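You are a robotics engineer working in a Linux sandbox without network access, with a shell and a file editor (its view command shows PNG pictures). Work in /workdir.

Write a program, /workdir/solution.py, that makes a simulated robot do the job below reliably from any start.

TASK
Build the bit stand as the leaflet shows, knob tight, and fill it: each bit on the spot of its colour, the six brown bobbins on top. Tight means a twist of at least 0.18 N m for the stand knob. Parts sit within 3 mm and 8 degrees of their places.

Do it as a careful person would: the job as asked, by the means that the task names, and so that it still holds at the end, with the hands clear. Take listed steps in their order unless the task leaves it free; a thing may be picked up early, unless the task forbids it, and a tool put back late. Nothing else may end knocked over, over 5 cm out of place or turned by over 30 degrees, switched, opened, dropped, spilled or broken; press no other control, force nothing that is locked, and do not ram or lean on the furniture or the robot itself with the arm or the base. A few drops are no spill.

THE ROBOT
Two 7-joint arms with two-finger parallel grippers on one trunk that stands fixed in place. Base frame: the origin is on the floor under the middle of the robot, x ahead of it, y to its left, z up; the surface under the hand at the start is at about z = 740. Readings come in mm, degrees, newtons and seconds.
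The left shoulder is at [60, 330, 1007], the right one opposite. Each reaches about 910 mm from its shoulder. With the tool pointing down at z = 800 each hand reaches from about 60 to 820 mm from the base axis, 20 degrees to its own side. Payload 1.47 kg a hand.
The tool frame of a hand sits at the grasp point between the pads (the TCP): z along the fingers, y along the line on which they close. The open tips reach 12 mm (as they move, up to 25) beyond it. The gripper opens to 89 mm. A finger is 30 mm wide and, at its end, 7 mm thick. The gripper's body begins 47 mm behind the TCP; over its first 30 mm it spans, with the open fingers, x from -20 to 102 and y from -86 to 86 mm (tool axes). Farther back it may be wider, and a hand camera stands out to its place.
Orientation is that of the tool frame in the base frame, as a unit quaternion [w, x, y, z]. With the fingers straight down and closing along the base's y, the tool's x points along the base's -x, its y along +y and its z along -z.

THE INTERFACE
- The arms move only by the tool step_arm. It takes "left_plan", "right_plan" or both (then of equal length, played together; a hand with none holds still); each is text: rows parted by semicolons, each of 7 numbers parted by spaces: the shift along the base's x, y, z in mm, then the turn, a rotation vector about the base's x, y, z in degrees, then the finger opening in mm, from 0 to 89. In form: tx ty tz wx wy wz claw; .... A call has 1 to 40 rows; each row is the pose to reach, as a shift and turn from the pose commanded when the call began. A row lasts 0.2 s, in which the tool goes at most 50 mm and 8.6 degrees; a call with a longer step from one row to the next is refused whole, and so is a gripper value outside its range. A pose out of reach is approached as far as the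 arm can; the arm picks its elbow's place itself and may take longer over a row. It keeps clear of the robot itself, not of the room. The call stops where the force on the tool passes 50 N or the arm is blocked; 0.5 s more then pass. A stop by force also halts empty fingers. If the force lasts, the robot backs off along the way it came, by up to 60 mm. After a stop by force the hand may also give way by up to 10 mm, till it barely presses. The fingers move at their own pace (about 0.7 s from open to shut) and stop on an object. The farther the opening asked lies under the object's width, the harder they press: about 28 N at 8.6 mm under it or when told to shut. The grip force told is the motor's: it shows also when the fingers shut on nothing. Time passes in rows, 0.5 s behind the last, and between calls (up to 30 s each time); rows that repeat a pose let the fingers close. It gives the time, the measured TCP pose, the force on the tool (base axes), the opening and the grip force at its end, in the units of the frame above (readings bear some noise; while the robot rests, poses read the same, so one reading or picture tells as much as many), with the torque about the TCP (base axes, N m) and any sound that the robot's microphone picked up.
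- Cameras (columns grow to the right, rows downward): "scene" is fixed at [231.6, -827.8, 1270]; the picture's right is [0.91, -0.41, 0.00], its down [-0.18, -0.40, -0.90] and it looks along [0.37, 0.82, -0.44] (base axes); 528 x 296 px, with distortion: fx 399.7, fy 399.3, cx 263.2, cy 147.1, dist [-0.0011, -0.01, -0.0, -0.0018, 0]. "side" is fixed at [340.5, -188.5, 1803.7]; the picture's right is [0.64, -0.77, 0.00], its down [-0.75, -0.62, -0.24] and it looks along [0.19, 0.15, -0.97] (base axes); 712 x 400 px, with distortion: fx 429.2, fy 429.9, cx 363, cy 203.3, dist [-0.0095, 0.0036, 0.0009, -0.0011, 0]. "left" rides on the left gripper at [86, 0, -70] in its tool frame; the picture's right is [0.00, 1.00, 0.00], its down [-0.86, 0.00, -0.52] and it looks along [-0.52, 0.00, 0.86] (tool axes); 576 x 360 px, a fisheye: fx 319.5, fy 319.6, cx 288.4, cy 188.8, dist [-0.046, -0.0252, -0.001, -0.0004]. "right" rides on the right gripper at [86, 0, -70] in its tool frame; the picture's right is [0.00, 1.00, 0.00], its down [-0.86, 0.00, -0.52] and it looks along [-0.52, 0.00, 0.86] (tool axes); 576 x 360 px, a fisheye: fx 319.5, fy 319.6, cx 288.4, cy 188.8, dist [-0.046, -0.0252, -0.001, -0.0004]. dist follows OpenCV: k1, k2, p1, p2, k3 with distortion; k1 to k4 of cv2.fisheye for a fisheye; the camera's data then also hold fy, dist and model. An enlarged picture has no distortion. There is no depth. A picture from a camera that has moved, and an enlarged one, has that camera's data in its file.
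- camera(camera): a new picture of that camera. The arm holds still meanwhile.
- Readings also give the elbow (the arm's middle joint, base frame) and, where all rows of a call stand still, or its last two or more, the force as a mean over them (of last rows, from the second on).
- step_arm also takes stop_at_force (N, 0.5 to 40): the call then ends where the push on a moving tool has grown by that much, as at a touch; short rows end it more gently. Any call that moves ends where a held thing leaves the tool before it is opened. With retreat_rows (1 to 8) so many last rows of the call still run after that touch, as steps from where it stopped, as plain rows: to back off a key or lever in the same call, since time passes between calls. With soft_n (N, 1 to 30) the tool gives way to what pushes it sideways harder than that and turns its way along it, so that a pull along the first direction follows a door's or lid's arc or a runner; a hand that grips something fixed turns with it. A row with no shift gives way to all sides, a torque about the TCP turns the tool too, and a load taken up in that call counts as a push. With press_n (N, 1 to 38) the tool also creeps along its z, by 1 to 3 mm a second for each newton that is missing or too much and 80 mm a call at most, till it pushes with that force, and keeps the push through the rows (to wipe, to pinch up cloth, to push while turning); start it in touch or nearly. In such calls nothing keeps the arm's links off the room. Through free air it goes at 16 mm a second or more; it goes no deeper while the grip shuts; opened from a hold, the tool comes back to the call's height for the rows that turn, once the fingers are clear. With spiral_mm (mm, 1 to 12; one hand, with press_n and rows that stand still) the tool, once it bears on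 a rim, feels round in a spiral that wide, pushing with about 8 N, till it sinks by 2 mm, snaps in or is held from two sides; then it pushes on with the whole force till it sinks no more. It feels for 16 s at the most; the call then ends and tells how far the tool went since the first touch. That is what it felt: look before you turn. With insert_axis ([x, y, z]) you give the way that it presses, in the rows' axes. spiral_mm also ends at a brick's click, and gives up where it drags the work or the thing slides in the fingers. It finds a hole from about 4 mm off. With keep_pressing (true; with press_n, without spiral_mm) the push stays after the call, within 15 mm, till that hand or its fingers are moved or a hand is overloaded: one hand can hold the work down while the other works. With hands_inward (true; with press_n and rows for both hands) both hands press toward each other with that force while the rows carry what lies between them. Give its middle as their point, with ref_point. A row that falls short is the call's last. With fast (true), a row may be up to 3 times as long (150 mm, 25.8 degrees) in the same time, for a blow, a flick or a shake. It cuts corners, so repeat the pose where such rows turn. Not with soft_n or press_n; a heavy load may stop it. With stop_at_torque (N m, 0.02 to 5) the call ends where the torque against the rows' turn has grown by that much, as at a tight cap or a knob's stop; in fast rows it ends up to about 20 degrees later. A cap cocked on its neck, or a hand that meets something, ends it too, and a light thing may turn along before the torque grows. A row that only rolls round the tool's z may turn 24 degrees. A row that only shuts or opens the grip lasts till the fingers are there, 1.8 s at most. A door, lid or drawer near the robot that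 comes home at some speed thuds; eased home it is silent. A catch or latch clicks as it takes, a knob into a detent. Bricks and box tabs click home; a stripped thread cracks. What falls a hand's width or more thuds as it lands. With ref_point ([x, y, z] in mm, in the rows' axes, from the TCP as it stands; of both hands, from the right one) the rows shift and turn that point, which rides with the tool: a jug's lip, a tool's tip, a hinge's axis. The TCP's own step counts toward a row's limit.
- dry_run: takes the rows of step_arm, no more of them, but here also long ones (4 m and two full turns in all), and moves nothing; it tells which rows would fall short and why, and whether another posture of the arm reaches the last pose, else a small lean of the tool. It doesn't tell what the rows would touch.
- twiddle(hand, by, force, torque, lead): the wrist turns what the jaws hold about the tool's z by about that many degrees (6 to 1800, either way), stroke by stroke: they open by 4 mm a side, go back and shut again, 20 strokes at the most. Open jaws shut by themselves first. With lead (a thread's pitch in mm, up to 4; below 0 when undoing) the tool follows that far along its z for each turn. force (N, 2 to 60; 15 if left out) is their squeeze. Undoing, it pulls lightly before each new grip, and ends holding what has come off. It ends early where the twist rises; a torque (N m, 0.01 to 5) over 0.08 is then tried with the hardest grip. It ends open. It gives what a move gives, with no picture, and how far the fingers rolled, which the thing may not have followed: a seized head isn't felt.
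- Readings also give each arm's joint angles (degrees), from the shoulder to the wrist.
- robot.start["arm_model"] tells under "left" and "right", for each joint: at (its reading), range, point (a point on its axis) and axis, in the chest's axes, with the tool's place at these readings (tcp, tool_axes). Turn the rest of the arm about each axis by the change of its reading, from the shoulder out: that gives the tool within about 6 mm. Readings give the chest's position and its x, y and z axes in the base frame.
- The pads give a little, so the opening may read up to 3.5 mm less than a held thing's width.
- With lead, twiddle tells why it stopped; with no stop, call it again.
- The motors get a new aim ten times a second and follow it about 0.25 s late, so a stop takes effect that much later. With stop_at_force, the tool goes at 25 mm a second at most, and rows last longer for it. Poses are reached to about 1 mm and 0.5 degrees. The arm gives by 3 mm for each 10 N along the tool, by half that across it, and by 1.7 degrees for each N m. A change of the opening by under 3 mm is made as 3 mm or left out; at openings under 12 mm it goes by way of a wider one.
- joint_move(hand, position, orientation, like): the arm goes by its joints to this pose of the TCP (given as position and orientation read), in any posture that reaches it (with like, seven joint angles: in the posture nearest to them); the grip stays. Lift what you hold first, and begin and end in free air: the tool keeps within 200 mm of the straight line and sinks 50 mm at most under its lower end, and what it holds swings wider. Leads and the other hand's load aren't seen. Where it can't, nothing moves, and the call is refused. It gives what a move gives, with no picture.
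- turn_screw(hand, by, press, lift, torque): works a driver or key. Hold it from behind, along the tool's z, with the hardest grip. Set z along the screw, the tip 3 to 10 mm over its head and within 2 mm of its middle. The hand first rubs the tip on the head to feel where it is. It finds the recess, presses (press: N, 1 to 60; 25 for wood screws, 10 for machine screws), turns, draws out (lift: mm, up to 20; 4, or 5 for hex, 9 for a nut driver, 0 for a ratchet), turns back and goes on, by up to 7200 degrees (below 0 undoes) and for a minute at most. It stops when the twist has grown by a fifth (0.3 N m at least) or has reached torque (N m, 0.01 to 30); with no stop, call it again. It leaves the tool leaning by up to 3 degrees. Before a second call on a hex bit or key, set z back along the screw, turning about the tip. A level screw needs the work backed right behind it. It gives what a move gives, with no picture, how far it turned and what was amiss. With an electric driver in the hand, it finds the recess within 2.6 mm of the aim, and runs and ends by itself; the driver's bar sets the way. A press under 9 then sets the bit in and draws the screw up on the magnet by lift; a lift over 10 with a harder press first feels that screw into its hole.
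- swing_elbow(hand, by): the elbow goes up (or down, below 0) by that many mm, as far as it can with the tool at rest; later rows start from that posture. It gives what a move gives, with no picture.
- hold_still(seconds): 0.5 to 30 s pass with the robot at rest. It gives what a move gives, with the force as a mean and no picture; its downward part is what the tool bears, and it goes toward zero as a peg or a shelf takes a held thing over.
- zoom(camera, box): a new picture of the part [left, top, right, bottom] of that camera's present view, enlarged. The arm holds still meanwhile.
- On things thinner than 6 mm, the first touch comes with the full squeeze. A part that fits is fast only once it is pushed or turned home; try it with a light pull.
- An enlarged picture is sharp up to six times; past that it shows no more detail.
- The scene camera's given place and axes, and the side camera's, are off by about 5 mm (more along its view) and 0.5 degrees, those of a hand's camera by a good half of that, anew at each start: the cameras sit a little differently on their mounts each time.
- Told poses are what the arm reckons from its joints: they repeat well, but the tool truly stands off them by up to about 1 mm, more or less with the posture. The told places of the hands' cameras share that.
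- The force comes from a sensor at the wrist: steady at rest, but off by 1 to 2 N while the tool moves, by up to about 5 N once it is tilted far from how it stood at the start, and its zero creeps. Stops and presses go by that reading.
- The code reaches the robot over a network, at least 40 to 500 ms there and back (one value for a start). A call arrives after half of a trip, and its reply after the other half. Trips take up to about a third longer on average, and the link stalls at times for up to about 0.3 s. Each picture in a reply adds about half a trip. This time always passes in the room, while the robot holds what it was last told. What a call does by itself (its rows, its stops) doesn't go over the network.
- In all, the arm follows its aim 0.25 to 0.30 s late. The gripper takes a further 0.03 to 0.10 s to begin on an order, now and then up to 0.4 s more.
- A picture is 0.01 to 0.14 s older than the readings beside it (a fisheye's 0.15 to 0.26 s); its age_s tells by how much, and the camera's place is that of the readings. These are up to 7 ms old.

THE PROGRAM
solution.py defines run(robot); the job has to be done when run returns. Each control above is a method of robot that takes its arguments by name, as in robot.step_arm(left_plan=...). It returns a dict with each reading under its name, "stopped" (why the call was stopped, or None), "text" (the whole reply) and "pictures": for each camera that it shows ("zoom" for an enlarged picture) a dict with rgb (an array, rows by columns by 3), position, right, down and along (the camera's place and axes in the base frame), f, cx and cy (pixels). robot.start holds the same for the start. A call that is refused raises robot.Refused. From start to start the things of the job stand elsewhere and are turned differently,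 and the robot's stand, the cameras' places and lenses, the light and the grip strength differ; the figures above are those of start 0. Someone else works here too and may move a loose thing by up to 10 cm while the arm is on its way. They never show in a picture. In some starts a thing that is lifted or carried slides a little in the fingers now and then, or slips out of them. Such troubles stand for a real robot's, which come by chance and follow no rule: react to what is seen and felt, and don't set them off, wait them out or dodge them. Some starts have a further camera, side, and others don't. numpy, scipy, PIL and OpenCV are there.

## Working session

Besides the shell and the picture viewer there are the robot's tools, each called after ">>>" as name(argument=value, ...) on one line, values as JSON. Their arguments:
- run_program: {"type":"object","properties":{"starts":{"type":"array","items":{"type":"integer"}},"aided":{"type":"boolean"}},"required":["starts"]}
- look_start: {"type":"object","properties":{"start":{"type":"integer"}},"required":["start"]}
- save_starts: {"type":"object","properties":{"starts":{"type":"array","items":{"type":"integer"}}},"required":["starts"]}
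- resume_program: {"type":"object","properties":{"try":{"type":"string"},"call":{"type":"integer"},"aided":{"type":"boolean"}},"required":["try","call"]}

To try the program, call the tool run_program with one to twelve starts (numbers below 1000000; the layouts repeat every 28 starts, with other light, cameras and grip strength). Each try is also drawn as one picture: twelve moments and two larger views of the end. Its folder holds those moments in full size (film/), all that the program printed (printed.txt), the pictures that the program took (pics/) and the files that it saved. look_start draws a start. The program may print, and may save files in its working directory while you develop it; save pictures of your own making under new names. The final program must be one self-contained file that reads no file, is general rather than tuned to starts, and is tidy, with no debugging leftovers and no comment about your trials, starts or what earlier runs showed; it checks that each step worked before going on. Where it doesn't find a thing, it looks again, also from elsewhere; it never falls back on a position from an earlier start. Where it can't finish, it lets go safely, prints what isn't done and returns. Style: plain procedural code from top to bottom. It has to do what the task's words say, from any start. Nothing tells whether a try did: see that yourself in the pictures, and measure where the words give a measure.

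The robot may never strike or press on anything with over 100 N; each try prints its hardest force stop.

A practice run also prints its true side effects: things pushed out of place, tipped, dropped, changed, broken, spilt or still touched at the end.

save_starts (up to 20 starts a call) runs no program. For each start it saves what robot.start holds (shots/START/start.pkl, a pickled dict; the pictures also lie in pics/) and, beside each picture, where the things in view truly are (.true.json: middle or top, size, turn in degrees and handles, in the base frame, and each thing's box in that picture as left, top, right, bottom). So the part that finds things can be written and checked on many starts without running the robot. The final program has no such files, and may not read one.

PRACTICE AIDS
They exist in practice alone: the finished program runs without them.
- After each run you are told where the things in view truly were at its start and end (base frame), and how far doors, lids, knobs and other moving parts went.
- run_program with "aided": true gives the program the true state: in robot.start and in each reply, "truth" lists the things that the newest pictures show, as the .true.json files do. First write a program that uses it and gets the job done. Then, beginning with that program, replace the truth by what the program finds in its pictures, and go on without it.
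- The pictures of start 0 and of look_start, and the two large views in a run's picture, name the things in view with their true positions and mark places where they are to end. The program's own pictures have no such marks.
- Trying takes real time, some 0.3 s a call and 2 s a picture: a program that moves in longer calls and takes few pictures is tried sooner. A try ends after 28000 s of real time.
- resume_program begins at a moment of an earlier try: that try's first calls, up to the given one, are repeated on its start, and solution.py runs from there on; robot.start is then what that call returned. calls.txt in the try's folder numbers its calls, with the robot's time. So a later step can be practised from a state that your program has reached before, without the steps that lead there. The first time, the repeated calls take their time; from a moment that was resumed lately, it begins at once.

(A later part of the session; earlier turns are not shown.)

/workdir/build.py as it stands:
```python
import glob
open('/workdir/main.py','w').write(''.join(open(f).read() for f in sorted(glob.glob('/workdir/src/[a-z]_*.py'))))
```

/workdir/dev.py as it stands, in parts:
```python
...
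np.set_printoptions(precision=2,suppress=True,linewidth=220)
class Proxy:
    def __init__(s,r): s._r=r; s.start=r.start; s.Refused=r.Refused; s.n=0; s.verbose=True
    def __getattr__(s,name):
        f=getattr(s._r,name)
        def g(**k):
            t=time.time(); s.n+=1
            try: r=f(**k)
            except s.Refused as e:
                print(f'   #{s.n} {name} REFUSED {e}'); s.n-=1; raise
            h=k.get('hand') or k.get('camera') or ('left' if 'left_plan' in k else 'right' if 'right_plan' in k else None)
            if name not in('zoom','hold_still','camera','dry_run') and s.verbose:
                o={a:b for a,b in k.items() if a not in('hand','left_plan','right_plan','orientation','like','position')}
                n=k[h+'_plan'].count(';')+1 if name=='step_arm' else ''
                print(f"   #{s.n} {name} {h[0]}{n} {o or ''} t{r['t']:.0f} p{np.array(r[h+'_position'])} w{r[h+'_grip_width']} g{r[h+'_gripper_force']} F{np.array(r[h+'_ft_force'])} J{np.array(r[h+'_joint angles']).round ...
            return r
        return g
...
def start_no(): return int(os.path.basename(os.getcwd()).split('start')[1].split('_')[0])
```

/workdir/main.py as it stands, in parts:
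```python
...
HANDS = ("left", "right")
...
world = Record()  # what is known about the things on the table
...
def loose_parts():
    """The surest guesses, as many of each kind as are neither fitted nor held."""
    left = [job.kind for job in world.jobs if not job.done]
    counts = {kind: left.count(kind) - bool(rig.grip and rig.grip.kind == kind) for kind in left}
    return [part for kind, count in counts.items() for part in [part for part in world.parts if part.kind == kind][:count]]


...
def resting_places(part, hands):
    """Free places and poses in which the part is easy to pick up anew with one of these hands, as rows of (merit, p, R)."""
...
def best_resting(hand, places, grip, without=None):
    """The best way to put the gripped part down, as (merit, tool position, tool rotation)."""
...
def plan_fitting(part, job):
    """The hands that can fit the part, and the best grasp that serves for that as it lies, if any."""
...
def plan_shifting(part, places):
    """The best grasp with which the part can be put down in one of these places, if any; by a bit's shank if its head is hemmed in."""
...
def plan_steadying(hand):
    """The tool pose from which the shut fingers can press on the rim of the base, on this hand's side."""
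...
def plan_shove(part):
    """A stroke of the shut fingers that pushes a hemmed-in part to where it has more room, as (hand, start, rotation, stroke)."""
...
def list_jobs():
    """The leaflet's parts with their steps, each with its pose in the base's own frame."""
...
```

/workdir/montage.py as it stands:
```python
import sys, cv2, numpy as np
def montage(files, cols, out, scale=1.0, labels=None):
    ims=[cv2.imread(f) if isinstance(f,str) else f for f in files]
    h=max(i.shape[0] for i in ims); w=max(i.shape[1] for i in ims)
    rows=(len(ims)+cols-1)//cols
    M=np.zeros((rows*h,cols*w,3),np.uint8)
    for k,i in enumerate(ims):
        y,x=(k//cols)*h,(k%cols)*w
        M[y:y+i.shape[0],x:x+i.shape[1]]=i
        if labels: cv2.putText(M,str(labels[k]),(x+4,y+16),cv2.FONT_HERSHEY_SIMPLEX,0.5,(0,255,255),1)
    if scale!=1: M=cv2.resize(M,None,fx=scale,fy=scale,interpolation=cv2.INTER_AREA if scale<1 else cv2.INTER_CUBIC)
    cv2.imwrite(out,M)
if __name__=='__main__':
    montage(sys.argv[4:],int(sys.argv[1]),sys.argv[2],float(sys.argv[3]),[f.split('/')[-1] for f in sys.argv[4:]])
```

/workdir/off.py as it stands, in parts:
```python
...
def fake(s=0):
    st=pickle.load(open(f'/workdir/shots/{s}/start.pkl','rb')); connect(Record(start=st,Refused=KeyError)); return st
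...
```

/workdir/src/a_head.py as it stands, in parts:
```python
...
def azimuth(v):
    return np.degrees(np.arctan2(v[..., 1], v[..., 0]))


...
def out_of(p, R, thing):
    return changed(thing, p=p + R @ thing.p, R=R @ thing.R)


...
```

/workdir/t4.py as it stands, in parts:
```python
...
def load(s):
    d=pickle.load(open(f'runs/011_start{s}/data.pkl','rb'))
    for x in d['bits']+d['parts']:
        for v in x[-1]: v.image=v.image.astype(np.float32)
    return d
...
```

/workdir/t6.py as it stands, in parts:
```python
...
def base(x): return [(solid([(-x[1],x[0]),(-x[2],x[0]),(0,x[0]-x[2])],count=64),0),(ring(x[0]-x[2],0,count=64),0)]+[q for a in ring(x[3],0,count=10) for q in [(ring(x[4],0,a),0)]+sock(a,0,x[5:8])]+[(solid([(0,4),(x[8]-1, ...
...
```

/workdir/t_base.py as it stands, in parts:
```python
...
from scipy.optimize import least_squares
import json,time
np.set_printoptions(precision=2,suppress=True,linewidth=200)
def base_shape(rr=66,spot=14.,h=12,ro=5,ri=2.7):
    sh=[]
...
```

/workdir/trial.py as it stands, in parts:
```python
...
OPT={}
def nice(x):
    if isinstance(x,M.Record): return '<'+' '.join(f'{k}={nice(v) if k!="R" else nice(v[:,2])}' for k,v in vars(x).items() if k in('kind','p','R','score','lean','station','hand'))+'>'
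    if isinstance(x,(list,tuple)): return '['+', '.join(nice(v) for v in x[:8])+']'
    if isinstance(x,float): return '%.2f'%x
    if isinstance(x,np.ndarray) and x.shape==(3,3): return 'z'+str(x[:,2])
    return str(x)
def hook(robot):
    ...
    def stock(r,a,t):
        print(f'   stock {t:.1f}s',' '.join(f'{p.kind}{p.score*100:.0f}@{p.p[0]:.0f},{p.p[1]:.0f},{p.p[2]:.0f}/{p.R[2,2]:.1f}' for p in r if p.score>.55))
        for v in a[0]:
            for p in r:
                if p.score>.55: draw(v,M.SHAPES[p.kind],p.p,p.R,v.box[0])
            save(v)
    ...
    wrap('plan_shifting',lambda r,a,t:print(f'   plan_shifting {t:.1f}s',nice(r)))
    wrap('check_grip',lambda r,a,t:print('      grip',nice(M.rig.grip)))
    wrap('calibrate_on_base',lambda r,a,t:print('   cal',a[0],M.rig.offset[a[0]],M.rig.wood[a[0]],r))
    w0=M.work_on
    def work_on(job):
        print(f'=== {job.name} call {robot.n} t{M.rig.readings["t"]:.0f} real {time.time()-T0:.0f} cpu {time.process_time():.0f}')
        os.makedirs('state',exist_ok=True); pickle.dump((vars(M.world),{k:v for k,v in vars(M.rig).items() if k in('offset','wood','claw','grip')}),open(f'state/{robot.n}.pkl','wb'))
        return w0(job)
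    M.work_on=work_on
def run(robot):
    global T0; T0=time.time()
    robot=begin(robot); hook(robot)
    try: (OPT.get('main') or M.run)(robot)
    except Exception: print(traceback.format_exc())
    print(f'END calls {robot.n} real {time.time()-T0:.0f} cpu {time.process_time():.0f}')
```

```bash
cd /workdir; cat src/h_act.py src/i_job.py
```

```text
# ---------------------------------------------------------------- picking up and putting down

HOVER = 32.0  # height above a grasp from which the part is measured once more


def aligned(R, axis, wanted):
    """The rotation R, turned by the least amount that brings the axis onto the wanted one."""
    return Rotation.align_vectors([wanted], [axis])[0].as_matrix() @ R


def angle_between(one, another):
    return np.degrees(np.arccos(np.clip(one @ another, -1, 1)))


def look_at(hand, part):
    middle = part.p - 16 * part.R[:, 2] * (part.kind not in ("spacer", "knob"))
    return look(hand, middle, 130 if part.kind == "tier" else 72)


def ready(hand, width):
    rise(hand)
    set_claw(hand, width)


def hover_over(part, hand, grip, p, R):
    """Brings the open hand over a grasp and measures the part from there."""
    ready(hand, grip.width + 2 * FINGER_GAP)
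    travel(hand, p + HOVER * UP, R)
    if (R @ grip.R)[:, 2] @ part.R[:, 2] < 0:
        part = changed(part, R=part.R @ turn([180, 0, 0]))
    view, seen = look_at(hand, part), part
    for tilt in (5, 2):
        ways = np.vstack([freedom((tilt / 2, tilt / 2, 0.7)), freedom(turns=(tilt, tilt, 2 * (part.kind == "tier")), axes=seen.R)])
        seen = refit([view], seen, ways)
    if seen.score < 0.4 or length(seen.p - part.p) > 10:
        raise Setback(f"the {part.kind} part is not where it was")
    return seen


def pick(part, hand, grip):
    """From just above the part: lowers the hand around it, grips it and lifts it."""
    R = pose(hand)[1]
    R = aligned(R, R @ grip.R[:, 2], part.R[:, 2])
    p = part.p - R @ grip.p
    glide(hand, p + HOVER * UP, R)
    feel_down(hand, pose(hand)[0][2] - p[2])
    held = within(*pose(hand), part)
    x, _, z = held.p + grip.station * held.R[:, 2]
    if abs(x) > 15 or z > 23.5 or pose(hand)[0][2] > p[2] + 5:
        raise Surprise(f"the fingers met something beside the {part.kind} part")
    held.p[1] = -grip.station * held.R[1, 2]
    set_claw(hand, 0)
    rig.grip = changed(grip, hand=hand, p=held.p, R=held.R)
    nudge(hand, 50 * UP)
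    check_grip(leeway=1.2)


def held_part(view=None):
    return out_of(*((view.tcp, view.tool) if view else pose(rig.grip.hand)), rig.grip)


def lower_end(part):
    return part.p - WAIST[part.kind] * part.R[:, 2]


def still_held():
    return opening(rig.grip.hand) > rig.grip.width - 7


def check_grip(view=None, leeway=0.15):
    """Makes sure that the part is still in the fingers, and measures how it sits there, also if it has slid."""
    grip = rig.grip
    if not still_held():
        raise Setback(f"the {grip.kind} part is not in the fingers")
    view = view or look_at(grip.hand, held_part())
    part = held_part(view)
    seen = refit([view], part, across_sight(view, part, leeway, 2.5 * leeway, leeway))
    for shift, tilt in ((1.5, 4), (4, 10))[:1 + (seen.score < 0.55)]:
        slid = refit([view], part, across_sight(view, part, shift, tilt, shift))
        if slid.score > seen.score + 0.06:
            seen = slid
    if seen.score < 0.3:
        raise Setback(f"the {grip.kind} part is not to be seen in the fingers")
    held = within(view.tcp, view.tool, seen)
    rig.grip = changed(grip, p=held.p, R=held.R)


def release():
    """Opens the fingers a little; gives the part as it was let go."""
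    part = held_part()
    rig.grip, world.last_seen = None, part.p
    set_claw(part.hand, part.width + 2 * FINGER_GAP)
    return part


def put_down(hands):
    """Lays the held part on a free place, so that one of these hands can pick it up for fitting."""
    hand = rig.grip.hand
    for _ in range(3):
        merit, p, R = best_resting(hand, resting_places(held_part(), hands), rig.grip)
        if merit == -np.inf:
            break
        try:
            travel(hand, p + 15 * UP, R)
            if feel_down(hand, 17, force=2) > 7:
                part = release()
                world.parts.insert(0, Record(kind=part.kind, p=part.p, R=part.R, score=0.9))
                return rise(hand)
        except Surprise:
            find_stand()
        world.snags.append(p + R @ rig.grip.p)
    raise Setback(f"the {rig.grip.kind} part cannot be put down as it is held")


def shove(part, hand, p, R, stroke):
    ready(hand, 0)
    travel(hand, p, R)
    play(hand, rows_to(hand, p + stroke, stride=3), stop_at_force=4)
    nudge(hand, -3 * unit(stroke))
    rise(hand)
    world.last_seen = part.p = part.p + 0.6 * stroke


def let_go():
    """After a setback: sets down what a hand may still hold, and takes the hands up."""
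    rig.busy = None
    if rig.grip and still_held():
        hand = rig.grip.hand
        try:
            put_down(HANDS)
        except Setback as setback:
            print("setting it down as it is:", setback)
    if rig.grip and still_held():
        try:
            travel(hand, at_height(free_spots(held_part())[0][0], world.table + 130), pose(hand)[1])
        except Setback as setback:
            print("setting it down right here:", setback)
        feel_down(hand, pose(hand)[0][2] - world.table - 15, force=2)
        release()
    if rig.grip:
        world.last_seen, rig.grip = pose(rig.grip.hand)[0], None
    for hand in HANDS:
        rise(hand)


# ---------------------------------------------------------------- fitting parts to the stand

def seat_of(job):
    return out_of(world.base.p, world.base.R, job)


def upright_at(point, R, tolerance=0.0):
    """The tool pose, near the rotation R, that holds the part upright with its lower end at this point."""
    axis = R @ rig.grip.R[:, 2]
    if angle_between(axis, UP) > tolerance:
        R = aligned(R, axis, UP)
    return point - R @ lower_end(rig.grip), R


def steer(point, **options):
    """Takes the held part's lower end to a point nearby."""
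    hand = rig.grip.hand
    p, R = upright_at(point, pose(hand)[1], 1.5)
    if length(turn_between(pose(hand)[1], R)) > 10:
        raise Surprise(f"the {rig.grip.kind} part has turned in the fingers")
    glide(hand, p, R, **options)


def screens_in(view, but=None):
    parts = [part for part in fitted() if part.kind != but] + ([held_part(view)] if rig.grip else [])
    return [body for part in parts for body in bodies(part)] + [placed(world.base, ROD_SHAPE[0][0])]


def sight_stand(views, on_tier, base):
    """The base's pose from these views of its sockets or of the tier's, near the given pose."""
    mount, shape = base, BASE_SHAPE
    if on_tier:
        mount, shape = out_of(base.p, base.R, next(job for job in world.jobs if job.kind == "tier")), SHAPES["tier"]
    p, R, score = fit(views, shape, mount.p, mount.R, freedom((2, 2, 0.8), (0, 0, 1.2)), screens_in(views[-1], "tier" if on_tier else None))
    if score < 0.35:
        raise Surprise("the stand is not where it was")
    base = out_of(p, R, within(mount.p, mount.R, base))
    world.base = Record(p=at_height(base.p, world.base.p[2]), R=base.R)
    return base


def insert_bit(job, R):
    """Steers the held bit's tip over its socket by sight and pushes it home; gives its seat as it was sighted."""
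    hand, on_tier = rig.grip.hand, job.kind == "brown"
    socket = lower_end(job) + (SOCKET_HEIGHT - 0.3) * UP
    travel(hand, *upright_at(placed(world.base, socket) + 42 * UP, R))
    first = look(hand, placed(world.base, socket) + 25 * UP, 150)
    check_grip(first)
    base = sight_stand([first], on_tier, world.base)
    mouth = placed(base, socket)
    steer(mouth + 6 * UP, stop_at_force=4)
    pushes = 0
    for attempt in range(12):
        view = look(hand, mouth + 18 * UP, 80)
        check_grip(view)
        if attempt == 0:
            base = sight_stand([first, view], on_tier, base)
            mouth = placed(base, socket)
        ways = freedom((0.7, 0.7, 0), axes=frame(mouth - view.eye))
        mouth, _, score = fit([view], socket_shape(-SOCKET_HEIGHT * UP), mouth, np.eye(3), ways, bodies(held_part(view)), (1, 0.3))
        if score < 0.3:
            raise Surprise("the socket is not where it was")
        aim = mouth + (0, 0, 2, -2, 1, -1, 3, -3)[pushes % 8] * unit(flat(mouth - view.eye))
        miss = length(flat(aim - lower_end(held_part())))
        if miss > 0.4:
            steer(aim + 4 * UP)
        if miss > 1.5 or length(flat(aim - lower_end(held_part()))) > 0.9:
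            continue
        pushes += 1
        feel_down(hand, (lower_end(held_part()) - mouth)[2] + SOCKET_HEIGHT + 3, force=9)
        sunk = (mouth - lower_end(held_part()))[2]
        if sunk > 5:
            return changed(job, p=mouth - socket + job.p, R=np.eye(3))
        if sunk < 1.5:
            # The tip stands on the rim, so it is where its line of sight meets the rim's level.
            ray = unit(lower_end(held_part()) - pose(hand)[0] - pose(hand)[1] @ CAMERA_AT)
            rig.grip.p += np.clip(sunk / -ray[2], -3, 3) * -ray @ pose(hand)[1]
        nudge(hand, (sunk + 4) * UP)
    raise Setback(f"the {job.name} does not go into its socket")


def find_rod(job, R):
    """Sights the top of the rod from two sides, past the held part; gives where it is."""
    hand, top = rig.grip.hand, world.base.p + ROD_HEIGHT * UP
    p, R = upright_at(top + 22 * UP, R)
    stations = p - unit(flat(R[:, 0])) * (55 if job.kind == "tier" else 10) + np.outer([-50, -25, 0, 25, 50], R[:, 1])
    stations = stations[postures(hand, stations, np.array([R] * 5))[1] > 5][:4]
    if len(stations) < 2:
        raise Setback("the rod cannot be sighted from here")
    travel(hand, stations[0], R)
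    views = [look(hand, top - 25 * UP, 90)]
    glide(hand, stations[-1], R)
    views.append(look(hand, top - 25 * UP, 90))
    parts = [changed(part, p=part.p - world.base.p) for part in fitted() if part.kind in SEATS]
    shape = ROD_SHAPE + [(body, 4) for part in parts for body in bodies(part)[:2]]
    foot, _, score = fit(views, shape, world.base.p, np.eye(3), freedom((2.5, 2.5, 1)), bodies(held_part(views[-1])))
    if score < 0.35:
        raise Surprise("the stand is not where it was")
    world.base.p = at_height(foot, world.base.p[2])
    return foot + ROD_HEIGHT * UP


def set_on_rod(job, R):
    """Brings the held part's hole down over the top of the rod; gives where that top is."""
    top = find_rod(job, R)
    steer(top + 15 * UP)
    check_grip()
    steer(top + 6 * UP)
    if length(flat(top - lower_end(held_part()))) > 0.5:
        steer(top + 5 * UP)
    feel_down(rig.grip.hand, 20)
    return top


def slide_down_rod(job, R):
    hand, top = rig.grip.hand, set_on_rod(job, R)
    if (top - lower_end(held_part()))[2] < 5:
        play(hand, np.zeros((2, 6)), press_n=8, spiral_mm=5, insert_axis=[0, 0, -1])
    if (top - lower_end(held_part()))[2] < 5:
        raise Surprise(f"the {job.name} does not go onto the rod")
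    seat = changed(job, p=top - ROD_HEIGHT * UP + job.p, R=held_part().R)
    feel_down(hand, (held_part().p - seat.p)[2] + 2, force=6, soft_n=4)
    return seat


def twist_on(hand):
    return rig.readings[hand + "_moment"][2]


def screw_on_knob(job, R):
    """Runs the knob down the thread, then tightens it while the other hand holds the base."""
    hand, helper, grip = rig.grip.hand, other(rig.grip.hand), rig.grip
    top = set_on_rod(job, R)
    seat = changed(job, p=top - ROD_HEIGHT * UP + job.p, R=np.eye(3))
    for _ in range(6):
        if command("twiddle", hand=hand, by=1800, force=15, torque=0.05, lead=THREAD_PITCH)["stopped"]:
            break
    rig.claw[hand], rig.busy = opening(hand), hand
    seat.p = at_height(held_part().p, seat.p[2])
    world.base.p = at_height(seat.p, world.base.p[2])
    ready(helper, 0)
    travel(helper, *plan_steadying(helper))
    feel_down(helper, 10)
    play(helper, np.zeros((4, 6)), press_n=15, insert_axis=[0, 0, -1], keep_pressing=True)
    set_claw(hand, 0)
    for _ in range(4):
        stopped = play(hand, np.outer(np.arange(1, 21), [0, 0, 0, 0, 0, -1]), stop_at_torque=0.25)
        if stopped:
            break
    rise(helper)
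    rig.busy = None
    return seat


def seen_in_seat(view, seat):
    """The part as the view shows it at or above its seat, or None if it is not there."""
    turns = (1.5, 1.5, 5 * (seat.kind == "tier"))
    ways = np.vstack([freedom((0.6, 0.6, 2.5)), freedom(turns=turns)])
    screens = [solid([(-1, 4.9), (SOCKET_HEIGHT, 4.9)]) + lower_end(seat)] * (seat.kind in HEADS)
    seen = max((refit([view], changed(seat, p=seat.p + lift * UP), ways, screens) for lift in (0, 5)), key=lambda part: part.score)
    if seen.score > 0.4 and length(flat(seen.p - seat.p)) < 3.5:
        return seen


def fit_part(job):
    """Puts the held part in its place, lets go, and looks whether it sits there; pushes it again if it stands high."""
    hand, width = rig.grip.hand, rig.grip.width
    way = {"spacer": slide_down_rod, "tier": slide_down_rod, "knob": screw_on_knob}.get(job.kind, insert_bit)
    for attempts_left in (2, 1, 0):
        merit, _, R = best_fitting(hand, job, rig.grip)
        if merit == -np.inf:
            raise Setback(f"the {job.name} cannot be fitted as it is held")
        try:
            seat = way(job, R)
            break
        except Surprise as surprise:
            if not attempts_left:
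                raise
            print(f"{job.name}: {surprise}")
            find_stand()
    release()
    for force in (12, 18, None):
        nudge(hand, 25 * UP)
        seen = seen_in_seat(look_at(hand, seat), seat)
        if not seen or (seen.p - seat.p)[2] < 1.8 or job.kind == "knob" or not force:
            break
        feel_down(hand, 23)
        set_claw(hand, 0)
        feel_down(hand, (seen.p - seat.p)[2] + 3, force=force)
        set_claw(hand, width + 2 * FINGER_GAP)
    rise(hand)
    if not seen or abs(seen.p - seat.p)[2] > 2.2:
        raise Surprise(f"the {job.name} is not in its place")
    mark_done(job, seen)


def mark_done(job, seen):
    if job.kind == "tier":
        job.R = spin(wrap(azimuth(world.base.R.T @ seen.R[:, 0]), 60))
        for bobbin, foot in zip([job for job in world.jobs if job.kind == "brown"], TIER_SOCKETS):
            bobbin.p = at_height(job.R @ foot, bobbin.p[2])
    job.done, world.last_seen = True, None


# ---------------------------------------------------------------- the job

def list_jobs():
    """The leaflet's parts with their steps, each with its pose in the base's own frame."""
    jobs = [Record(kind=colour, name=colour + " bit", step=i // 5, p=BASE_SOCKETS[SPOTS.index(colour)] + 0.3 * UP)
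            for i, colour in enumerate(LOWER_BITS)]
    jobs += [Record(kind=kind, name=kind, step=2 + i, p=height * UP) for i, (kind, height) in enumerate(SEATS.items())]
    jobs += [Record(kind="brown", name="brown bobbin", step=5, p=foot + (SEATS["tier"] + 0.3) * UP) for foot in TIER_SOCKETS]
    return [changed(job, p=job.p + WAIST[job.kind] * UP, R=np.eye(3), done=False, rounds=0, setbacks=0) for job in jobs]


def make_room(part):
    """Frees a hemmed-in part: lays a loose neighbour aside, or else shoves the part itself."""
    own = placed(part, np.vstack(SKINS[part.kind]))[::5]
    gaps = [(length(placed(near, np.vstack(SKINS[near.kind]))[::5, None] - own).min(), near) for near in loose_parts() if near is not part]
    for gap, near in sorted(gaps, key=lambda entry: entry[0]):
        grasp = gap < 15 and plan_shifting(near, resting_places(near, HANDS))
        if grasp:
            seen = hover_over(near, *grasp)
            forget(near)
            pick(seen, *grasp[:2])
            put_down(HANDS)
            world.last_seen = None
            return
    stroke = plan_shove(part)
    if not stroke:
        raise Setback(f"the {part.kind} part is hemmed in")
    shove(part, *stroke)


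def work_on(job):
    """One round of a job: its part is either fitted, or laid out so that it can be gripped for fitting."""
    part = locate(job.kind)
    for _ in range(3):
        hands, fitting = plan_fitting(part, job)
        grasp = fitting or plan_shifting(part, resting_places(part, hands))
        if not grasp:
            return make_room(part)
        world.last_seen = part.p
        world.misses.append((part.kind, part.p))
        seen = hover_over(part, *grasp)
        as_planned = length(seen.p - part.p) < 3.5 and abs(seen.R[:, 2] @ part.R[:, 2]) > np.cos(np.radians(8))
        part.p, part.R = seen.p, seen.R
        if as_planned:
            break
    pick(part, *grasp[:2])
    forget(part)
    world.misses.pop()
    if fitting:
        fit_part(job)
    else:
        put_down(hands)


def do_step(jobs):
    """Does the jobs of one step; one that keeps failing waits for the others. Tells whether all got done."""
    last = None
    while True:
        waiting = [job for job in jobs if not job.done and job.rounds < 14]
        if not waiting:
            return all(job.done for job in jobs)
        job = min(waiting, key=lambda job: (job.setbacks // 3, -seat_of(job).p[0] * (job.kind == "brown")))
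        if job is not last:
            world.last_seen, last = None, job
        job.rounds += 1
        world.doubt = min(0.3 * job.setbacks, 1.5)
        try:
            if not world.stand_known:
                find_stand()
            work_on(job)
        except Setback as setback:
            print(f"{job.name}: {setback}")
            job.setbacks += 1
            world.stand_known &= not isinstance(setback, Surprise)
            let_go()


def run(robot):
    connect(robot)
    world.jobs, world.parts, world.misses, world.snags = list_jobs(), [], [], []
    world.doubt, world.chance, world.stand_known = 0.0, np.random.default_rng(0), True
    get_bearings()
    for step in sorted({job.step for job in world.jobs}):
        if not do_step([job for job in world.jobs if job.step == step]):
            break
    for hand in HANDS:
        park(hand)
    for job in world.jobs:
        if not job.done:
            print("not done:", job.name)
```

View /workdir/start0/pics/000_side.png

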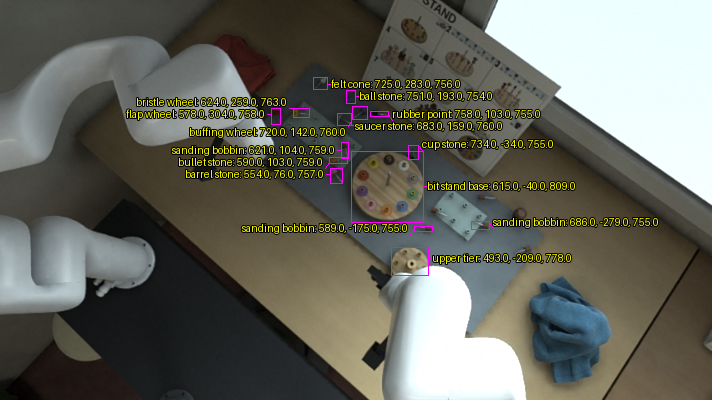

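```bash
cd /workdir; cat off.py lg.py mm.py t14.py; ls runs; ls runs/012_start0 runs/012_start0/state
```

```text
"offline helpers"
import pickle,numpy as np,cv2,time
import main as M
from main import *
from montage import montage
np.set_printoptions(precision=2,suppress=True,linewidth=200)
def fake(s=0):
    st=pickle.load(open(f'/workdir/shots/{s}/start.pkl','rb')); connect(Record(start=st,Refused=KeyError)); return st
def rgb_of(view,g=0.7): return np.clip((np.clip(np.exp(view.image)-12,0,255)[...,::-1]/255.)**g*255,0,255).astype(np.uint8).copy()
def draw(view,shape,p,R,im=None,col=(0,255,0),screens=()):
    if im is None: im=rgb_of(view)
    X,N=outline(view,shape,p,R,screens)
    for u,v in project(view,X): cv2.circle(im,(int(round(u)),int(round(v))),0,col,-1)
    return im

import glob,json,re
from PIL import Image
def rundir(tag): return sorted(glob.glob(f'/workdir/runs/{tag.split("_")[0].zfill(3)}_start{tag.split("_")[1]}*'))[0]
def restore(tag,n):
    d=rundir(tag); ks=sorted(int(f.split('/')[-1][:-4]) for f in glob.glob(d+'/state/*.pkl')); k=max([k for k in ks if k<=n] or ks[:1])
    w,r=pickle.load(open(f'{d}/state/{k}.pkl','rb')); vars(world).update(w); vars(rig).update(r)
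def picture(tag,n,hand,width):
    zs=[int(l.split()[0]) for l in open(rundir(tag)+'/calls.txt') if l.split()[-1]=='zoom']; fs=sorted(glob.glob(rundir(tag)+'/pics/*_zoom.json'),key=lambda f:int(f.split('/')[-1].split('_')[0]))
    f=fs[zs.index(n-(tag[:2]=='12')*sum(int(k)<n for k in re.findall(r'#(\d+) \w+ REFUSED',open(rundir(tag)+'/log.txt').read())))][:-5]; pic=json.load(open(f+'.json')); pic['rgb']=np.array(Image.open(f+'.png').convert('RGB'))
    rig.readings[hand+'_grip_width']=width; v=view_of(pic,hand); v.n=n; return v
def nums(s): return np.array(s.split(),float)
def sheet(ims,W=320,labels=None,out='/workdir/tmp/m.png'):
    ims=[cv2.resize(im,None,fx=W/max(im.shape[:2]),fy=W/max(im.shape[:2]),interpolation=cv2.INTER_AREA) for im in ims]; montage(ims,min(len(ims),1280//W),out,1,labels)
"lg.py run_start lo hi : compact log between calls"
import sys,glob,re
d=sorted(glob.glob(f'/workdir/runs/{sys.argv[1].split("_")[0].zfill(3)}_start{sys.argv[1].split("_")[1]}*'))[0]
rs=[tuple(map(int,a.split('-'))) for a in sys.argv[2:]]; n=0
for l in open(d+'/log.txt'):
    m=re.match(r'\s+#(\d+)',l)
    if m: n=int(m[1])
    if any(a<=n<=b for a,b in rs):
        l=re.sub(r'\w+ joints allow.*?\]','',l); l=re.sub(r'; the commanded pose is now.*','',l); l=re.sub(r'\s+',' ',l).replace('[ ','[').replace('step_arm','sa').replace('joint_move','jm').replace('stop_at_force','saf').replace('stopped in row','row').replace('the force on the tool changed by as much as was asked','touch')
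        l=re.sub(r'\((left|right) hand\)','',l)
        print(l[:260])
"mm.py run_start n1 n2 ... : montage of dbg pictures (prefix match or a-b range) -> tmp/m.png"
import sys,glob,os,cv2,numpy as np
d=sorted(glob.glob(f'/workdir/runs/{sys.argv[1].split("_")[0].zfill(3)}_start{sys.argv[1].split("_")[1]}*'))[0]
fs=sorted(glob.glob(d+'/dbg/*.jpg')); sel=[]; W=int(os.environ.get('W',320)); 
for a in sys.argv[2:]:
    name=None
    if ':' in a: a,name=a.split(':')
    lo,hi=map(int,a.split('-')) if '-' in a else (int(a),int(a))
    sel+=[f for f in fs if lo<=int(os.path.basename(f)[:4])<=hi and (not name or name in os.path.basename(f))]
cols=min(len(sel),1280//W); rows=-(-len(sel)//cols); M=np.zeros((rows*W,cols*W,3),np.uint8)
for k,f in enumerate(sel):
    im=cv2.imread(f); s=W/max(im.shape[:2]); im=cv2.resize(im,None,fx=s,fy=s,interpolation=cv2.INTER_AREA if s<1 else cv2.INTER_CUBIC)[:W,:W]
    y,x=k//cols*W,k%cols*W; M[y:y+im.shape[0],x:x+im.shape[1]]=im; cv2.putText(M,os.path.basename(f)[:-4],(x+3,y+13),0,0.45,(0,255,255),1)
cv2.imwrite('/workdir/tmp/m.png',M); print(len(sel))
from off import *
import sys
S=pickle.load(open('tmp/stock.pkl','rb'))
for s in [int(a) for a in sys.argv[1:]] or S:
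    fake(s); vars(world).update(S[s]); o=f'{s} base{world.base.p[:2].round()}: '
    for job in world.jobs:
        if job.kind=='brown' and not any(j.done for j in world.jobs if j.kind=='brown'):
            pass
        part=[p for p in loose_parts() if p.kind==job.kind][0]; t=time.time()
        try:
            hands,c=plan_fitting(part,job); o+=f"\n  {job.kind} az{azimuth(part.R[:,2]):.0f} z{part.R[2,2]:.1f} {''.join(h[0] for h in hands)} "
            if c: o+=f'DIRECT {c[0]:.1f} {c[1][0]} a{c[2].lean} {c[2].p}'
            else:
                t1=time.time(); pl=resting_places(part,hands); t2=time.time(); c=plan_shifting(part,pl)
                if c:
                    m,p,R=best_resting(c[1],pl,c[2],part); g=out_of(p,R,c[2])
                    o+=f'shift {c[0]:.1f} {c[1][0]} a{c[2].lean} st{c[2].station} {c[2].p} from {part.p[:2].round()} to {g.p.round()} az{azimuth(g.R[:,2]):.0f} z{g.R[2,2]:.1f} [{t1-t:.1f} {t2-t1:.1f}]'
                else: o+='NONE'
        except Setback as e: o+=f'\n  {job.kind} SETBACK {e}'
        o+=' %.1fs'%(time.time()-t)
        job.done=True; world.parts=[p for p in world.parts if p is not part]
    print(o if len(sys.argv)==2 else '\n'.join(l for l in o.split('\n') if any(k in l for k in ('base','NONE','SETB','st-','knob'))))
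002_start0
003_start0
004_start0
005_start0
005_start1
005_start2
006_start0
007_start0
007_start1
007_start12
007_start13
007_start3
007_start5
007_start7
007_start9
008_start0
009_start0
009_start2
010_start0
010_start2
011_start0
011_start2
011_start4
011_start6
012_start0
012_start2
013_start0
013_start7
014_start7
runs/012_start0:
calls.txt
dbg
film
film.png
log.txt
pics
printed.txt
solution.py
state

runs/012_start0/state:
1018.pkl
1038.pkl
1057.pkl
1077.pkl
108.pkl
1097.pkl
1117.pkl
1130.pkl
1149.pkl
1173.pkl
1192.pkl
1211.pkl
127.pkl
1284.pkl
1289.pkl
1293.pkl
1297.pkl
1298.pkl
1360.pkl
1395.pkl
1400.pkl
1404.pkl
1442.pkl
146.pkl
1470.pkl
1503.pkl
1537.pkl
1571.pkl
1605.pkl
1638.pkl
165.pkl
1672.pkl
1705.pkl
1729.pkl
1757.pkl
1786.pkl
1788.pkl
1789.pkl
1802.pkl
1804.pkl
1805.pkl
1806.pkl
1813.pkl
1825.pkl
1827.pkl
184.pkl
1855.pkl
1879.pkl
1907.pkl
1940.pkl
1974.pkl
2007.pkl
203.pkl
2031.pkl
2049.pkl
2076.pkl
2109.pkl
2136.pkl
2186.pkl
222.pkl
2242.pkl
2297.pkl
2344.pkl
2391.pkl
2440.pkl
2487.pkl
2536.pkl
2589.pkl
2638.pkl
2693.pkl
2742.pkl
2789.pkl
2838.pkl
2887.pkl
2936.pkl
2991.pkl
301.pkl
3054.pkl
3103.pkl
333.pkl
362.pkl
376.pkl
419.pkl
446.pkl
465.pkl
478.pkl
506.pkl
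525.pkl
543.pkl
571.pkl
595.pkl
608.pkl
656.pkl
67.pkl
670.pkl
684.pkl
698.pkl
712.pkl
726.pkl
740.pkl
754.pkl
768.pkl
782.pkl
796.pkl
809.pkl
822.pkl
892.pkl
897.pkl
898.pkl
902.pkl
906.pkl
910.pkl
914.pkl
918.pkl
930.pkl
949.pkl
95.pkl
984.pkl
998.pkl
```

```bash
cd /workdir; python - <<'E'
import re
s=open('trial.py').read()
s=s.replace("OPT={}\n","import json\nOPT=json.load(open('/workdir/opt.json'))\n")
s=s.replace("if k in('offset','wood','claw','grip')","if k in('offset','wood','claw','grip','busy')")
s=s.replace("""    M.work_on=work_on
""","""    M.work_on=work_on
    d0=M.do_step; only=OPT.get('only',{}).get(str(start_no()))
    if only: M.do_step=lambda jobs: d0([j for j in jobs if j.kind in only])
    l0=M.let_go; count=[0]
    def let_go():
        count[0]+=1; l0()
        if count[0]>=OPT.get('setbacks',12): raise Cut('too many setbacks')
    M.let_go=let_go
    robot.deadline=T0+OPT.get('real',3000)
""")
s=s.replace("    except Exception: print(traceback.format_exc())","    except (Exception,Cut): print(traceback.format_exc())")
s=s.replace("    try: (OPT.get('main') or M.run)(robot)","    try: (MAIN[0] or M.run)(robot)")
s=s.replace("def nice(x):","MAIN=[None]\ndef nice(x):")
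open('trial.py','w').write(s)
s=open('dev.py').read()
s=s.replace("class Proxy:","class Cut(BaseException): pass\nclass Proxy:")
s=s.replace("s.verbose=True","s.verbose=True; s.deadline=1e18")
s=s.replace("            t=time.time(); s.n+=1\n","            t=time.time(); s.n+=1\n            if t>s.deadline: raise Cut('time')\n")
s=s.replace("F{np.array(r[h+'_ft_force'])} J","F{np.array(r[h+'_ft_force'])} M{r[h+'_moment'][2]} J")
open('dev.py','w').write(s)
E
cat > solution.py <<'E'
import sys; sys.path.insert(0,'/workdir')
from trial import run
E
cat > opt.json <<'E'
{"real": 1500, "setbacks": 6, "only": {"0": ["spacer","tier","knob"]}}
E
cat > t14.py <<'E'
from off import *
import sys
S=pickle.load(open('tmp/stock.pkl','rb'))
for s in [int(a) for a in sys.argv[1:]] or S:
    fake(s); vars(world).update(S[s]); world.snags=[]; world.misses=[]; world.jobs=list_jobs(); o=f'{s} base{world.base.p[:2].round()}: '
    for job in world.jobs:
        part=[p for p in loose_parts() if p.kind==job.kind][0]; t=time.time()
        try:
            hands,c=plan_fitting(part,job); o+=f"\n  {job.kind} az{azimuth(part.R[:,2]):.0f} z{part.R[2,2]:.1f} {''.join(h[0] for h in hands)} "
            if c: o+=f'DIRECT {c[0][0]} a{c[1].lean} {c[1].p}'
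            else:
                t1=time.time(); pl=resting_places(part,hands); t2=time.time(); c=plan_shifting(part,pl)
                if c:
                    m,p,R=best_resting(c[0],pl,c[1],part); g=out_of(p,R,c[1])
                    o+=f'shift {c[0][0]} a{c[1].lean} st{c[1].station} {c[1].p} from {part.p[:2].round()} to {g.p.round()} az{azimuth(g.R[:,2]):.0f} z{g.R[2,2]:.1f} [{t1-t:.1f} {t2-t1:.1f}]'
                else:
                    o+='NONE'; o+=' shove '+str(plan_shove(part))[:200]
            if job.kind=='knob':
                for h in HANDS:
                    try: o+=f' steady {h} {plan_steadying(h)[0]}'
                    except Setback as e: o+=f' steady {h} {e}'
        except Setback as e: o+=f'\n  {job.kind} SETBACK {e}'
        o+=' %.1fs'%(time.time()-t)
        job.done=True; world.parts=[p for p in world.parts if p is not part]
    print(o if len(sys.argv)==2 else '\n'.join(l for l in o.split('\n') if any(k in l for k in ('base','NONE','SETB','st-','knob'))))
E
python build.py; time python t14.py 0
```

```text
0 base[615. -40.]: 
  grey az99 z0.1 lr DIRECT l a35 [-9.  0. 17.] 0.3s
  green az-166 z0.2 lr shift l a60 st0 [-11.   0.  17.] from [717. -39.] to [710.  79. 758.] az120 z-0.0 [0.3 0.2] 1.0s
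  blue az-166 z0.0 lr DIRECT r a35 [-11.   0.  17.] 0.5s
  orange az139 z0.0 lr DIRECT r a25 [-11.   0.  20.] 0.5s
  pink az77 z-0.1 lr DIRECT l a35 [-11.   0.  20.] 0.3s
  purple az-11 z0.0 lr shift l a-135 st0 [-6.   0.  18.5] from [737. 139.] to [709. 169. 759.] az80 z0.0 [0.2 0.2] 0.9s
  red az63 z0.2 rl DIRECT l a35 [-6.   0.  18.5] 0.4s
  yellow az122 z-0.0 l DIRECT l a35 [-9.  0. 17.] 0.3s
  black az117 z-0.3 lr shift l a90 st0 [-6.  0. 20.] from [752. 114.] to [709. 109. 754.] az80 z0.0 [0.2 0.2] 0.9s
  white az-7 z-0.3 l shift l a-120 st0 [-9.   0.  18.5] from [736. 281.] to [709. 229. 757.] az-100 z-0.0 [0.2 0.1] 0.7s
  spacer az-125 z1.0 rl DIRECT l a25 [-6.  0. 17.] 0.6s
  tier az72 z1.0 lr DIRECT l a10 [-6.  0. 14.] 0.5s
  knob az-176 z1.0 lr DIRECT r a0 [-6.  0. 14.] steady left [529.76 -68.71 801.44] steady right [ 562.77 -113.64  801.44] 0.2s
  brown az58 z-0.1 rl DIRECT l a30 [-11.   0.  21.] 0.3s
  brown az-58 z0.0 lr DIRECT r a30 [-11.   0.  20.] 0.3s
  brown az124 z0.0 lr shift r a75 st0 [-9.  0. 20.] from [ 746. -242.] to [ 561. -251.  755.] az120 z0.0 [0.2 0.2] 1.0s
  brown az103 z-0.0 lr shift r a90 st0 [ 9.  0. 20.] from [ 641. -171.] to [ 560. -191.  755.] az140 z0.0 [0.3 0.2] 1.1s
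  brown az-30 z0.2 lr shift r a-90 st0 [-6.  0. 20.] from [ 711. -406.] to [ 561. -311.  755.] az60 z0.0 [0.2 0.3] 1.0s
  brown az-70 z0.0 r shift r a-105 st0 [-9.  0. 20.] from [ 692. -293.] to [ 561. -281.  755.] az120 z-0.0 [0.2 0.1] 0.9s
real	0m12.220s
user	0m12.143s
sys	0m0.144s
```

>>> run_program(starts=[0,2])

```text
start 0: the program ran to its end; ended at 815 s after 471 calls; force stops 0; side effects: none; picture: runs/015_start0/film.png
truly, at the start (base frame, mm): bit stand base middle [615.0, -40.0, 809.0], turned -90.0 degrees; barrel stone middle [554.0, 76.0, 757.0], turned 167.0 degrees; bullet stone middle [590.0, 103.0, 759.0], turned -130.0 degrees; ball stone middle [751.0, 193.0, 754.0], turned -73.0 degrees; cup stone middle [734.0, -34.0, 755.0], turned -76.0 degrees; saucer stone middle [683.0, 159.0, 760.0], turned -172.0 degrees; felt cone middle [725.0, 283.0, 756.0], turned 85.0 degrees; rubber point middle [758.0, 103.0, 755.0], turned -151.0 degrees; bristle wheel middle [624.0, 259.0, 763.0], turned -147.0 degrees; flap wheel middle [578.0, 304.0, 758.0], turned 150.0 degrees; buffing wheel middle [720.0, 142.0, 760.0], turned 78.0 degrees; turned spacer middle [534.0, -290.0, 764.0], turned -26.0 degrees; upper tier middle [493.0, -209.0, 778.0], turned 89.0 degrees; sanding bobbin middle [621.0, 104.0, 759.0], turned 147.0 degrees; sanding bobbin middle [589.0, -175.0, 755.0], turned 33.0 degrees; sanding bobbin middle [686.0, -279.0, 755.0], turned 21.0 degrees
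truly, at the end (base frame, mm): bit stand base middle [612.0, -37.0, 809.0], turned -103.0 degrees; barrel stone middle [552.0, 76.0, 757.0], turned 167.0 degrees; bullet stone middle [589.0, 101.0, 759.0], turned -129.0 degrees; ball stone middle [752.0, 192.0, 754.0], turned -73.0 degrees; cup stone middle [735.0, -35.0, 754.0], turned -76.0 degrees; saucer stone middle [681.0, 158.0, 760.0], turned -172.0 degrees; felt cone middle [725.0, 281.0, 756.0], turned 85.0 degrees; rubber point middle [756.0, 102.0, 755.0], turned -151.0 degrees; bristle wheel middle [622.0, 257.0, 763.0], turned -147.0 degrees; flap wheel middle [576.0, 305.0, 758.0], turned 150.0 degrees; buffing wheel middle [720.0, 139.0, 760.0], turned 78.0 degrees; turned spacer middle [613.0, -37.0, 785.0], turned 24.0 degrees; upper tier middle [612.0, -37.0, 829.0], turned 137.0 degrees; sanding bobbin middle [620.0, 104.0, 759.0], turned 149.0 degrees; sanding bobbin middle [587.0, -176.0, 755.0], turned 33.0 degrees; sanding bobbin middle [684.0, -280.0, 755.0], turned 21.0 degrees

start 2: the program ran to its end; ended at 1162 s after 628 calls; force stops 0; side effects: none; picture: runs/015_start2/film.png
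truly, at the start (base frame, mm): bit stand base middle [620.0, -40.0, 809.0], turned -90.0 degrees; barrel stone middle [689.0, 116.0, 757.0], turned 14.0 degrees; bullet stone middle [745.0, -25.0, 755.0], turned 89.0 degrees; ball stone middle [616.0, 270.0, 758.0], turned -169.0 degrees; cup stone middle [592.0, 95.0, 774.0], turned -90.0 degrees; saucer stone middle [744.0, 98.0, 760.0], turned -87.0 degrees; felt cone middle [750.0, 202.0, 756.0], turned -152.0 degrees; rubber point middle [557.0, 168.0, 755.0], turned -72.0 degrees; bristle wheel middle [710.0, 217.0, 759.0], turned -66.0 degrees; flap wheel middle [585.0, 305.0, 758.0], turned -174.0 degrees; buffing wheel middle [718.0, 149.0, 760.0], turned -88.0 degrees; turned spacer middle [491.0, -310.0, 764.0], turned -163.0 degrees; upper tier middle [520.0, -220.0, 778.0], turned 107.0 degrees; sanding bobbin middle [684.0, -155.0, 755.0], turned -178.0 degrees; sanding bobbin middle [731.0, -163.0, 755.0], turned 168.0 degrees; sanding bobbin middle [741.0, -323.0, 755.0], turned -6.0 degrees
truly, at the end (base frame, mm): bit stand base middle [620.0, -40.0, 809.0], turned -90.0 degrees; barrel stone middle [554.0, -40.0, 791.0], turned 132.0 degrees; bullet stone middle [566.0, -78.0, 794.0], turned 38.0 degrees; ball stone middle [600.0, -103.0, 792.0], turned 71.0 degrees; cup stone middle [640.0, -102.0, 791.0], turned -97.0 degrees; saucer stone middle [674.0, -79.0, 790.0], turned -3.0 degrees; felt cone middle [691.0, -42.0, 784.0], turned 77.0 degrees; rubber point middle [673.0, -1.0, 793.0], turned -144.0 degrees; bristle wheel middle [639.0, 23.0, 791.0], turned -8.0 degrees; flap wheel middle [600.0, 23.0, 791.0], turned -15.0 degrees; buffing wheel middle [566.0, -1.0, 791.0], turned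 39.0 degrees; turned spacer middle [491.0, -310.0, 764.0], turned -163.0 degrees; upper tier middle [520.0, -220.0, 778.0], turned 107.0 degrees; sanding bobbin middle [684.0, -155.0, 755.0], turned -178.0 degrees; sanding bobbin middle [731.0, -163.0, 755.0], turned 168.0 degrees; sanding bobbin middle [741.0, -323.0, 755.0], turned -6.0 degrees
```

```bash
cd /workdir; grep -v '^   #\|^      \|^   stock\|^   plan' runs/015_start0/log.txt | cut -c1-200; echo; grep -v '^   #\|^      \|^   stock\|^   plan' runs/015_start2/log.txt | cut -c1-200
```

```text
   cal right [-3.29  1.41  3.58  0.24  0.06  0.07] [ 0.06 -0.23] 770.0673729139822
   cal left [ 2.15  0.9  -4.18 -0.12  0.4   0.07] [ 0.1  -0.24] 769.6974126798817
=== spacer call 67 t92 real 129 cpu 17
=== tier call 106 t182 real 249 cpu 20
=== knob call 147 t248 real 353 cpu 24
knob: the left hand did not get where it was sent
knob: the knob part is not to be seen in the fingers
=== knob call 207 t420 real 627 cpu 27
knob: no loose knob part is in sight
=== knob call 269 t513 real 755 cpu 47
knob: no loose knob part is in sight
=== knob call 318 t584 real 852 cpu 59
knob: no loose knob part is in sight
=== knob call 367 t660 real 949 cpu 76
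knob: no loose knob part is in sight
=== knob call 416 t735 real 1047 cpu 91
knob: no loose knob part is in sight
Traceback (most recent call last):
  File "/workdir/main.py", line 1754, in do_step
    work_on(job)
    ~~~~~~~^^^^^
  File "/workdir/trial.py", line 56, in work_on
    return w0(job)
  File "/workdir/main.py", line 1717, in work_on
    part = locate(job.kind)
  File "/workdir/main.py", line 1031, in locate
    raise Setback(f"no loose {kind} part is in sight")
main.Setback: no loose knob part is in sight

During handling of the above exception, another exception occurred:

Traceback (most recent call last):
  File "/workdir/trial.py", line 69, in run
    try: (MAIN[0] or M.run)(robot)
  File "/workdir/main.py", line 1768, in run
    if not do_step([job for job in world.jobs if job.step == step]):
  File "/workdir/trial.py", line 59, in <lambda>
    if only: M.do_step=lambda jobs: d0([j for j in jobs if j.kind in only])
  File "/workdir/main.py", line 1759, in do_step
    let_go()
    ~~~~~~^^
  File "/workdir/trial.py", line 63, in let_go
    if count[0]>=OPT.get('setbacks',12): raise Cut('too many setbacks')
dev.Cut: too many setbacks

END calls 471 real 1155 cpu 106

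   cal right [-3.6   0.65  5.11  0.12 -0.14 -0.15] [ 0.11 -0.27] 770.5878988364605
   cal left [ 0.35 -0.14 -3.43 -0.24 -0.03  0.21] [ 0.12 -0.25] 770.5795778264444
=== grey bit call 67 t96 real 125 cpu 18
grey bit: the grey bit cannot be fitted as it is held
=== grey bit call 92 t166 real 204 cpu 22
grey bit: the grey bit cannot be fitted as it is held
=== grey bit call 117 t219 real 276 cpu 25
=== green bit call 176 t306 real 416 cpu 30
=== blue bit call 208 t362 real 491 cpu 34
=== orange bit call 242 t422 real 575 cpu 37
=== orange bit call 267 t479 real 649 cpu 40
=== pink bit call 303 t551 real 745 cpu 43
=== pink bit call 327 t606 real 817 cpu 47
=== purple bit call 374 t683 real 920 cpu 50
=== red bit call 410 t750 real 1000 cpu 53
red bit: the fingers met something beside the red part
=== red bit call 433 t793 real 1049 cpu 56
red bit: the red bit cannot be fitted as it is held
=== red bit call 459 t852 real 1124 cpu 58
=== yellow bit call 494 t918 real 1207 cpu 61
yellow bit: the yellow bit cannot be fitted as it is held
=== yellow bit call 518 t970 real 1269 cpu 63
=== black bit call 554 t1035 real 1341 cpu 66
=== white bit call 591 t1101 real 1424 cpu 69
white bit: the white bit is not in its place
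Traceback (most recent call last):
  File "/workdir/main.py", line 1754, in do_step
    work_on(job)
    ~~~~~~~^^^^^
  File "/workdir/trial.py", line 56, in work_on
    return w0(job)
  File "/workdir/main.py", line 1734, in work_on
    fit_part(job)
    ~~~~~~~~^^^^^
  File "/workdir/main.py", line 1673, in fit_part
    raise Surprise(f"the {job.name} is not in its place")
main.Surprise: the white bit is not in its place

During handling of the above exception, another exception occurred:

Traceback (most recent call last):
  File "/workdir/trial.py", line 69, in run
    try: (MAIN[0] or M.run)(robot)
  File "/workdir/main.py", line 1768, in run
    if not do_step([job for job in world.jobs if job.step == step]):
  File "/workdir/main.py", line 1759, in do_step
    let_go()
    ~~~~~~^^
  File "/workdir/trial.py", line 63, in let_go
    if count[0]>=OPT.get('setbacks',12): raise Cut('too many setbacks')
dev.Cut: too many setbacks

END calls 625 real 1499 cpu 71
```

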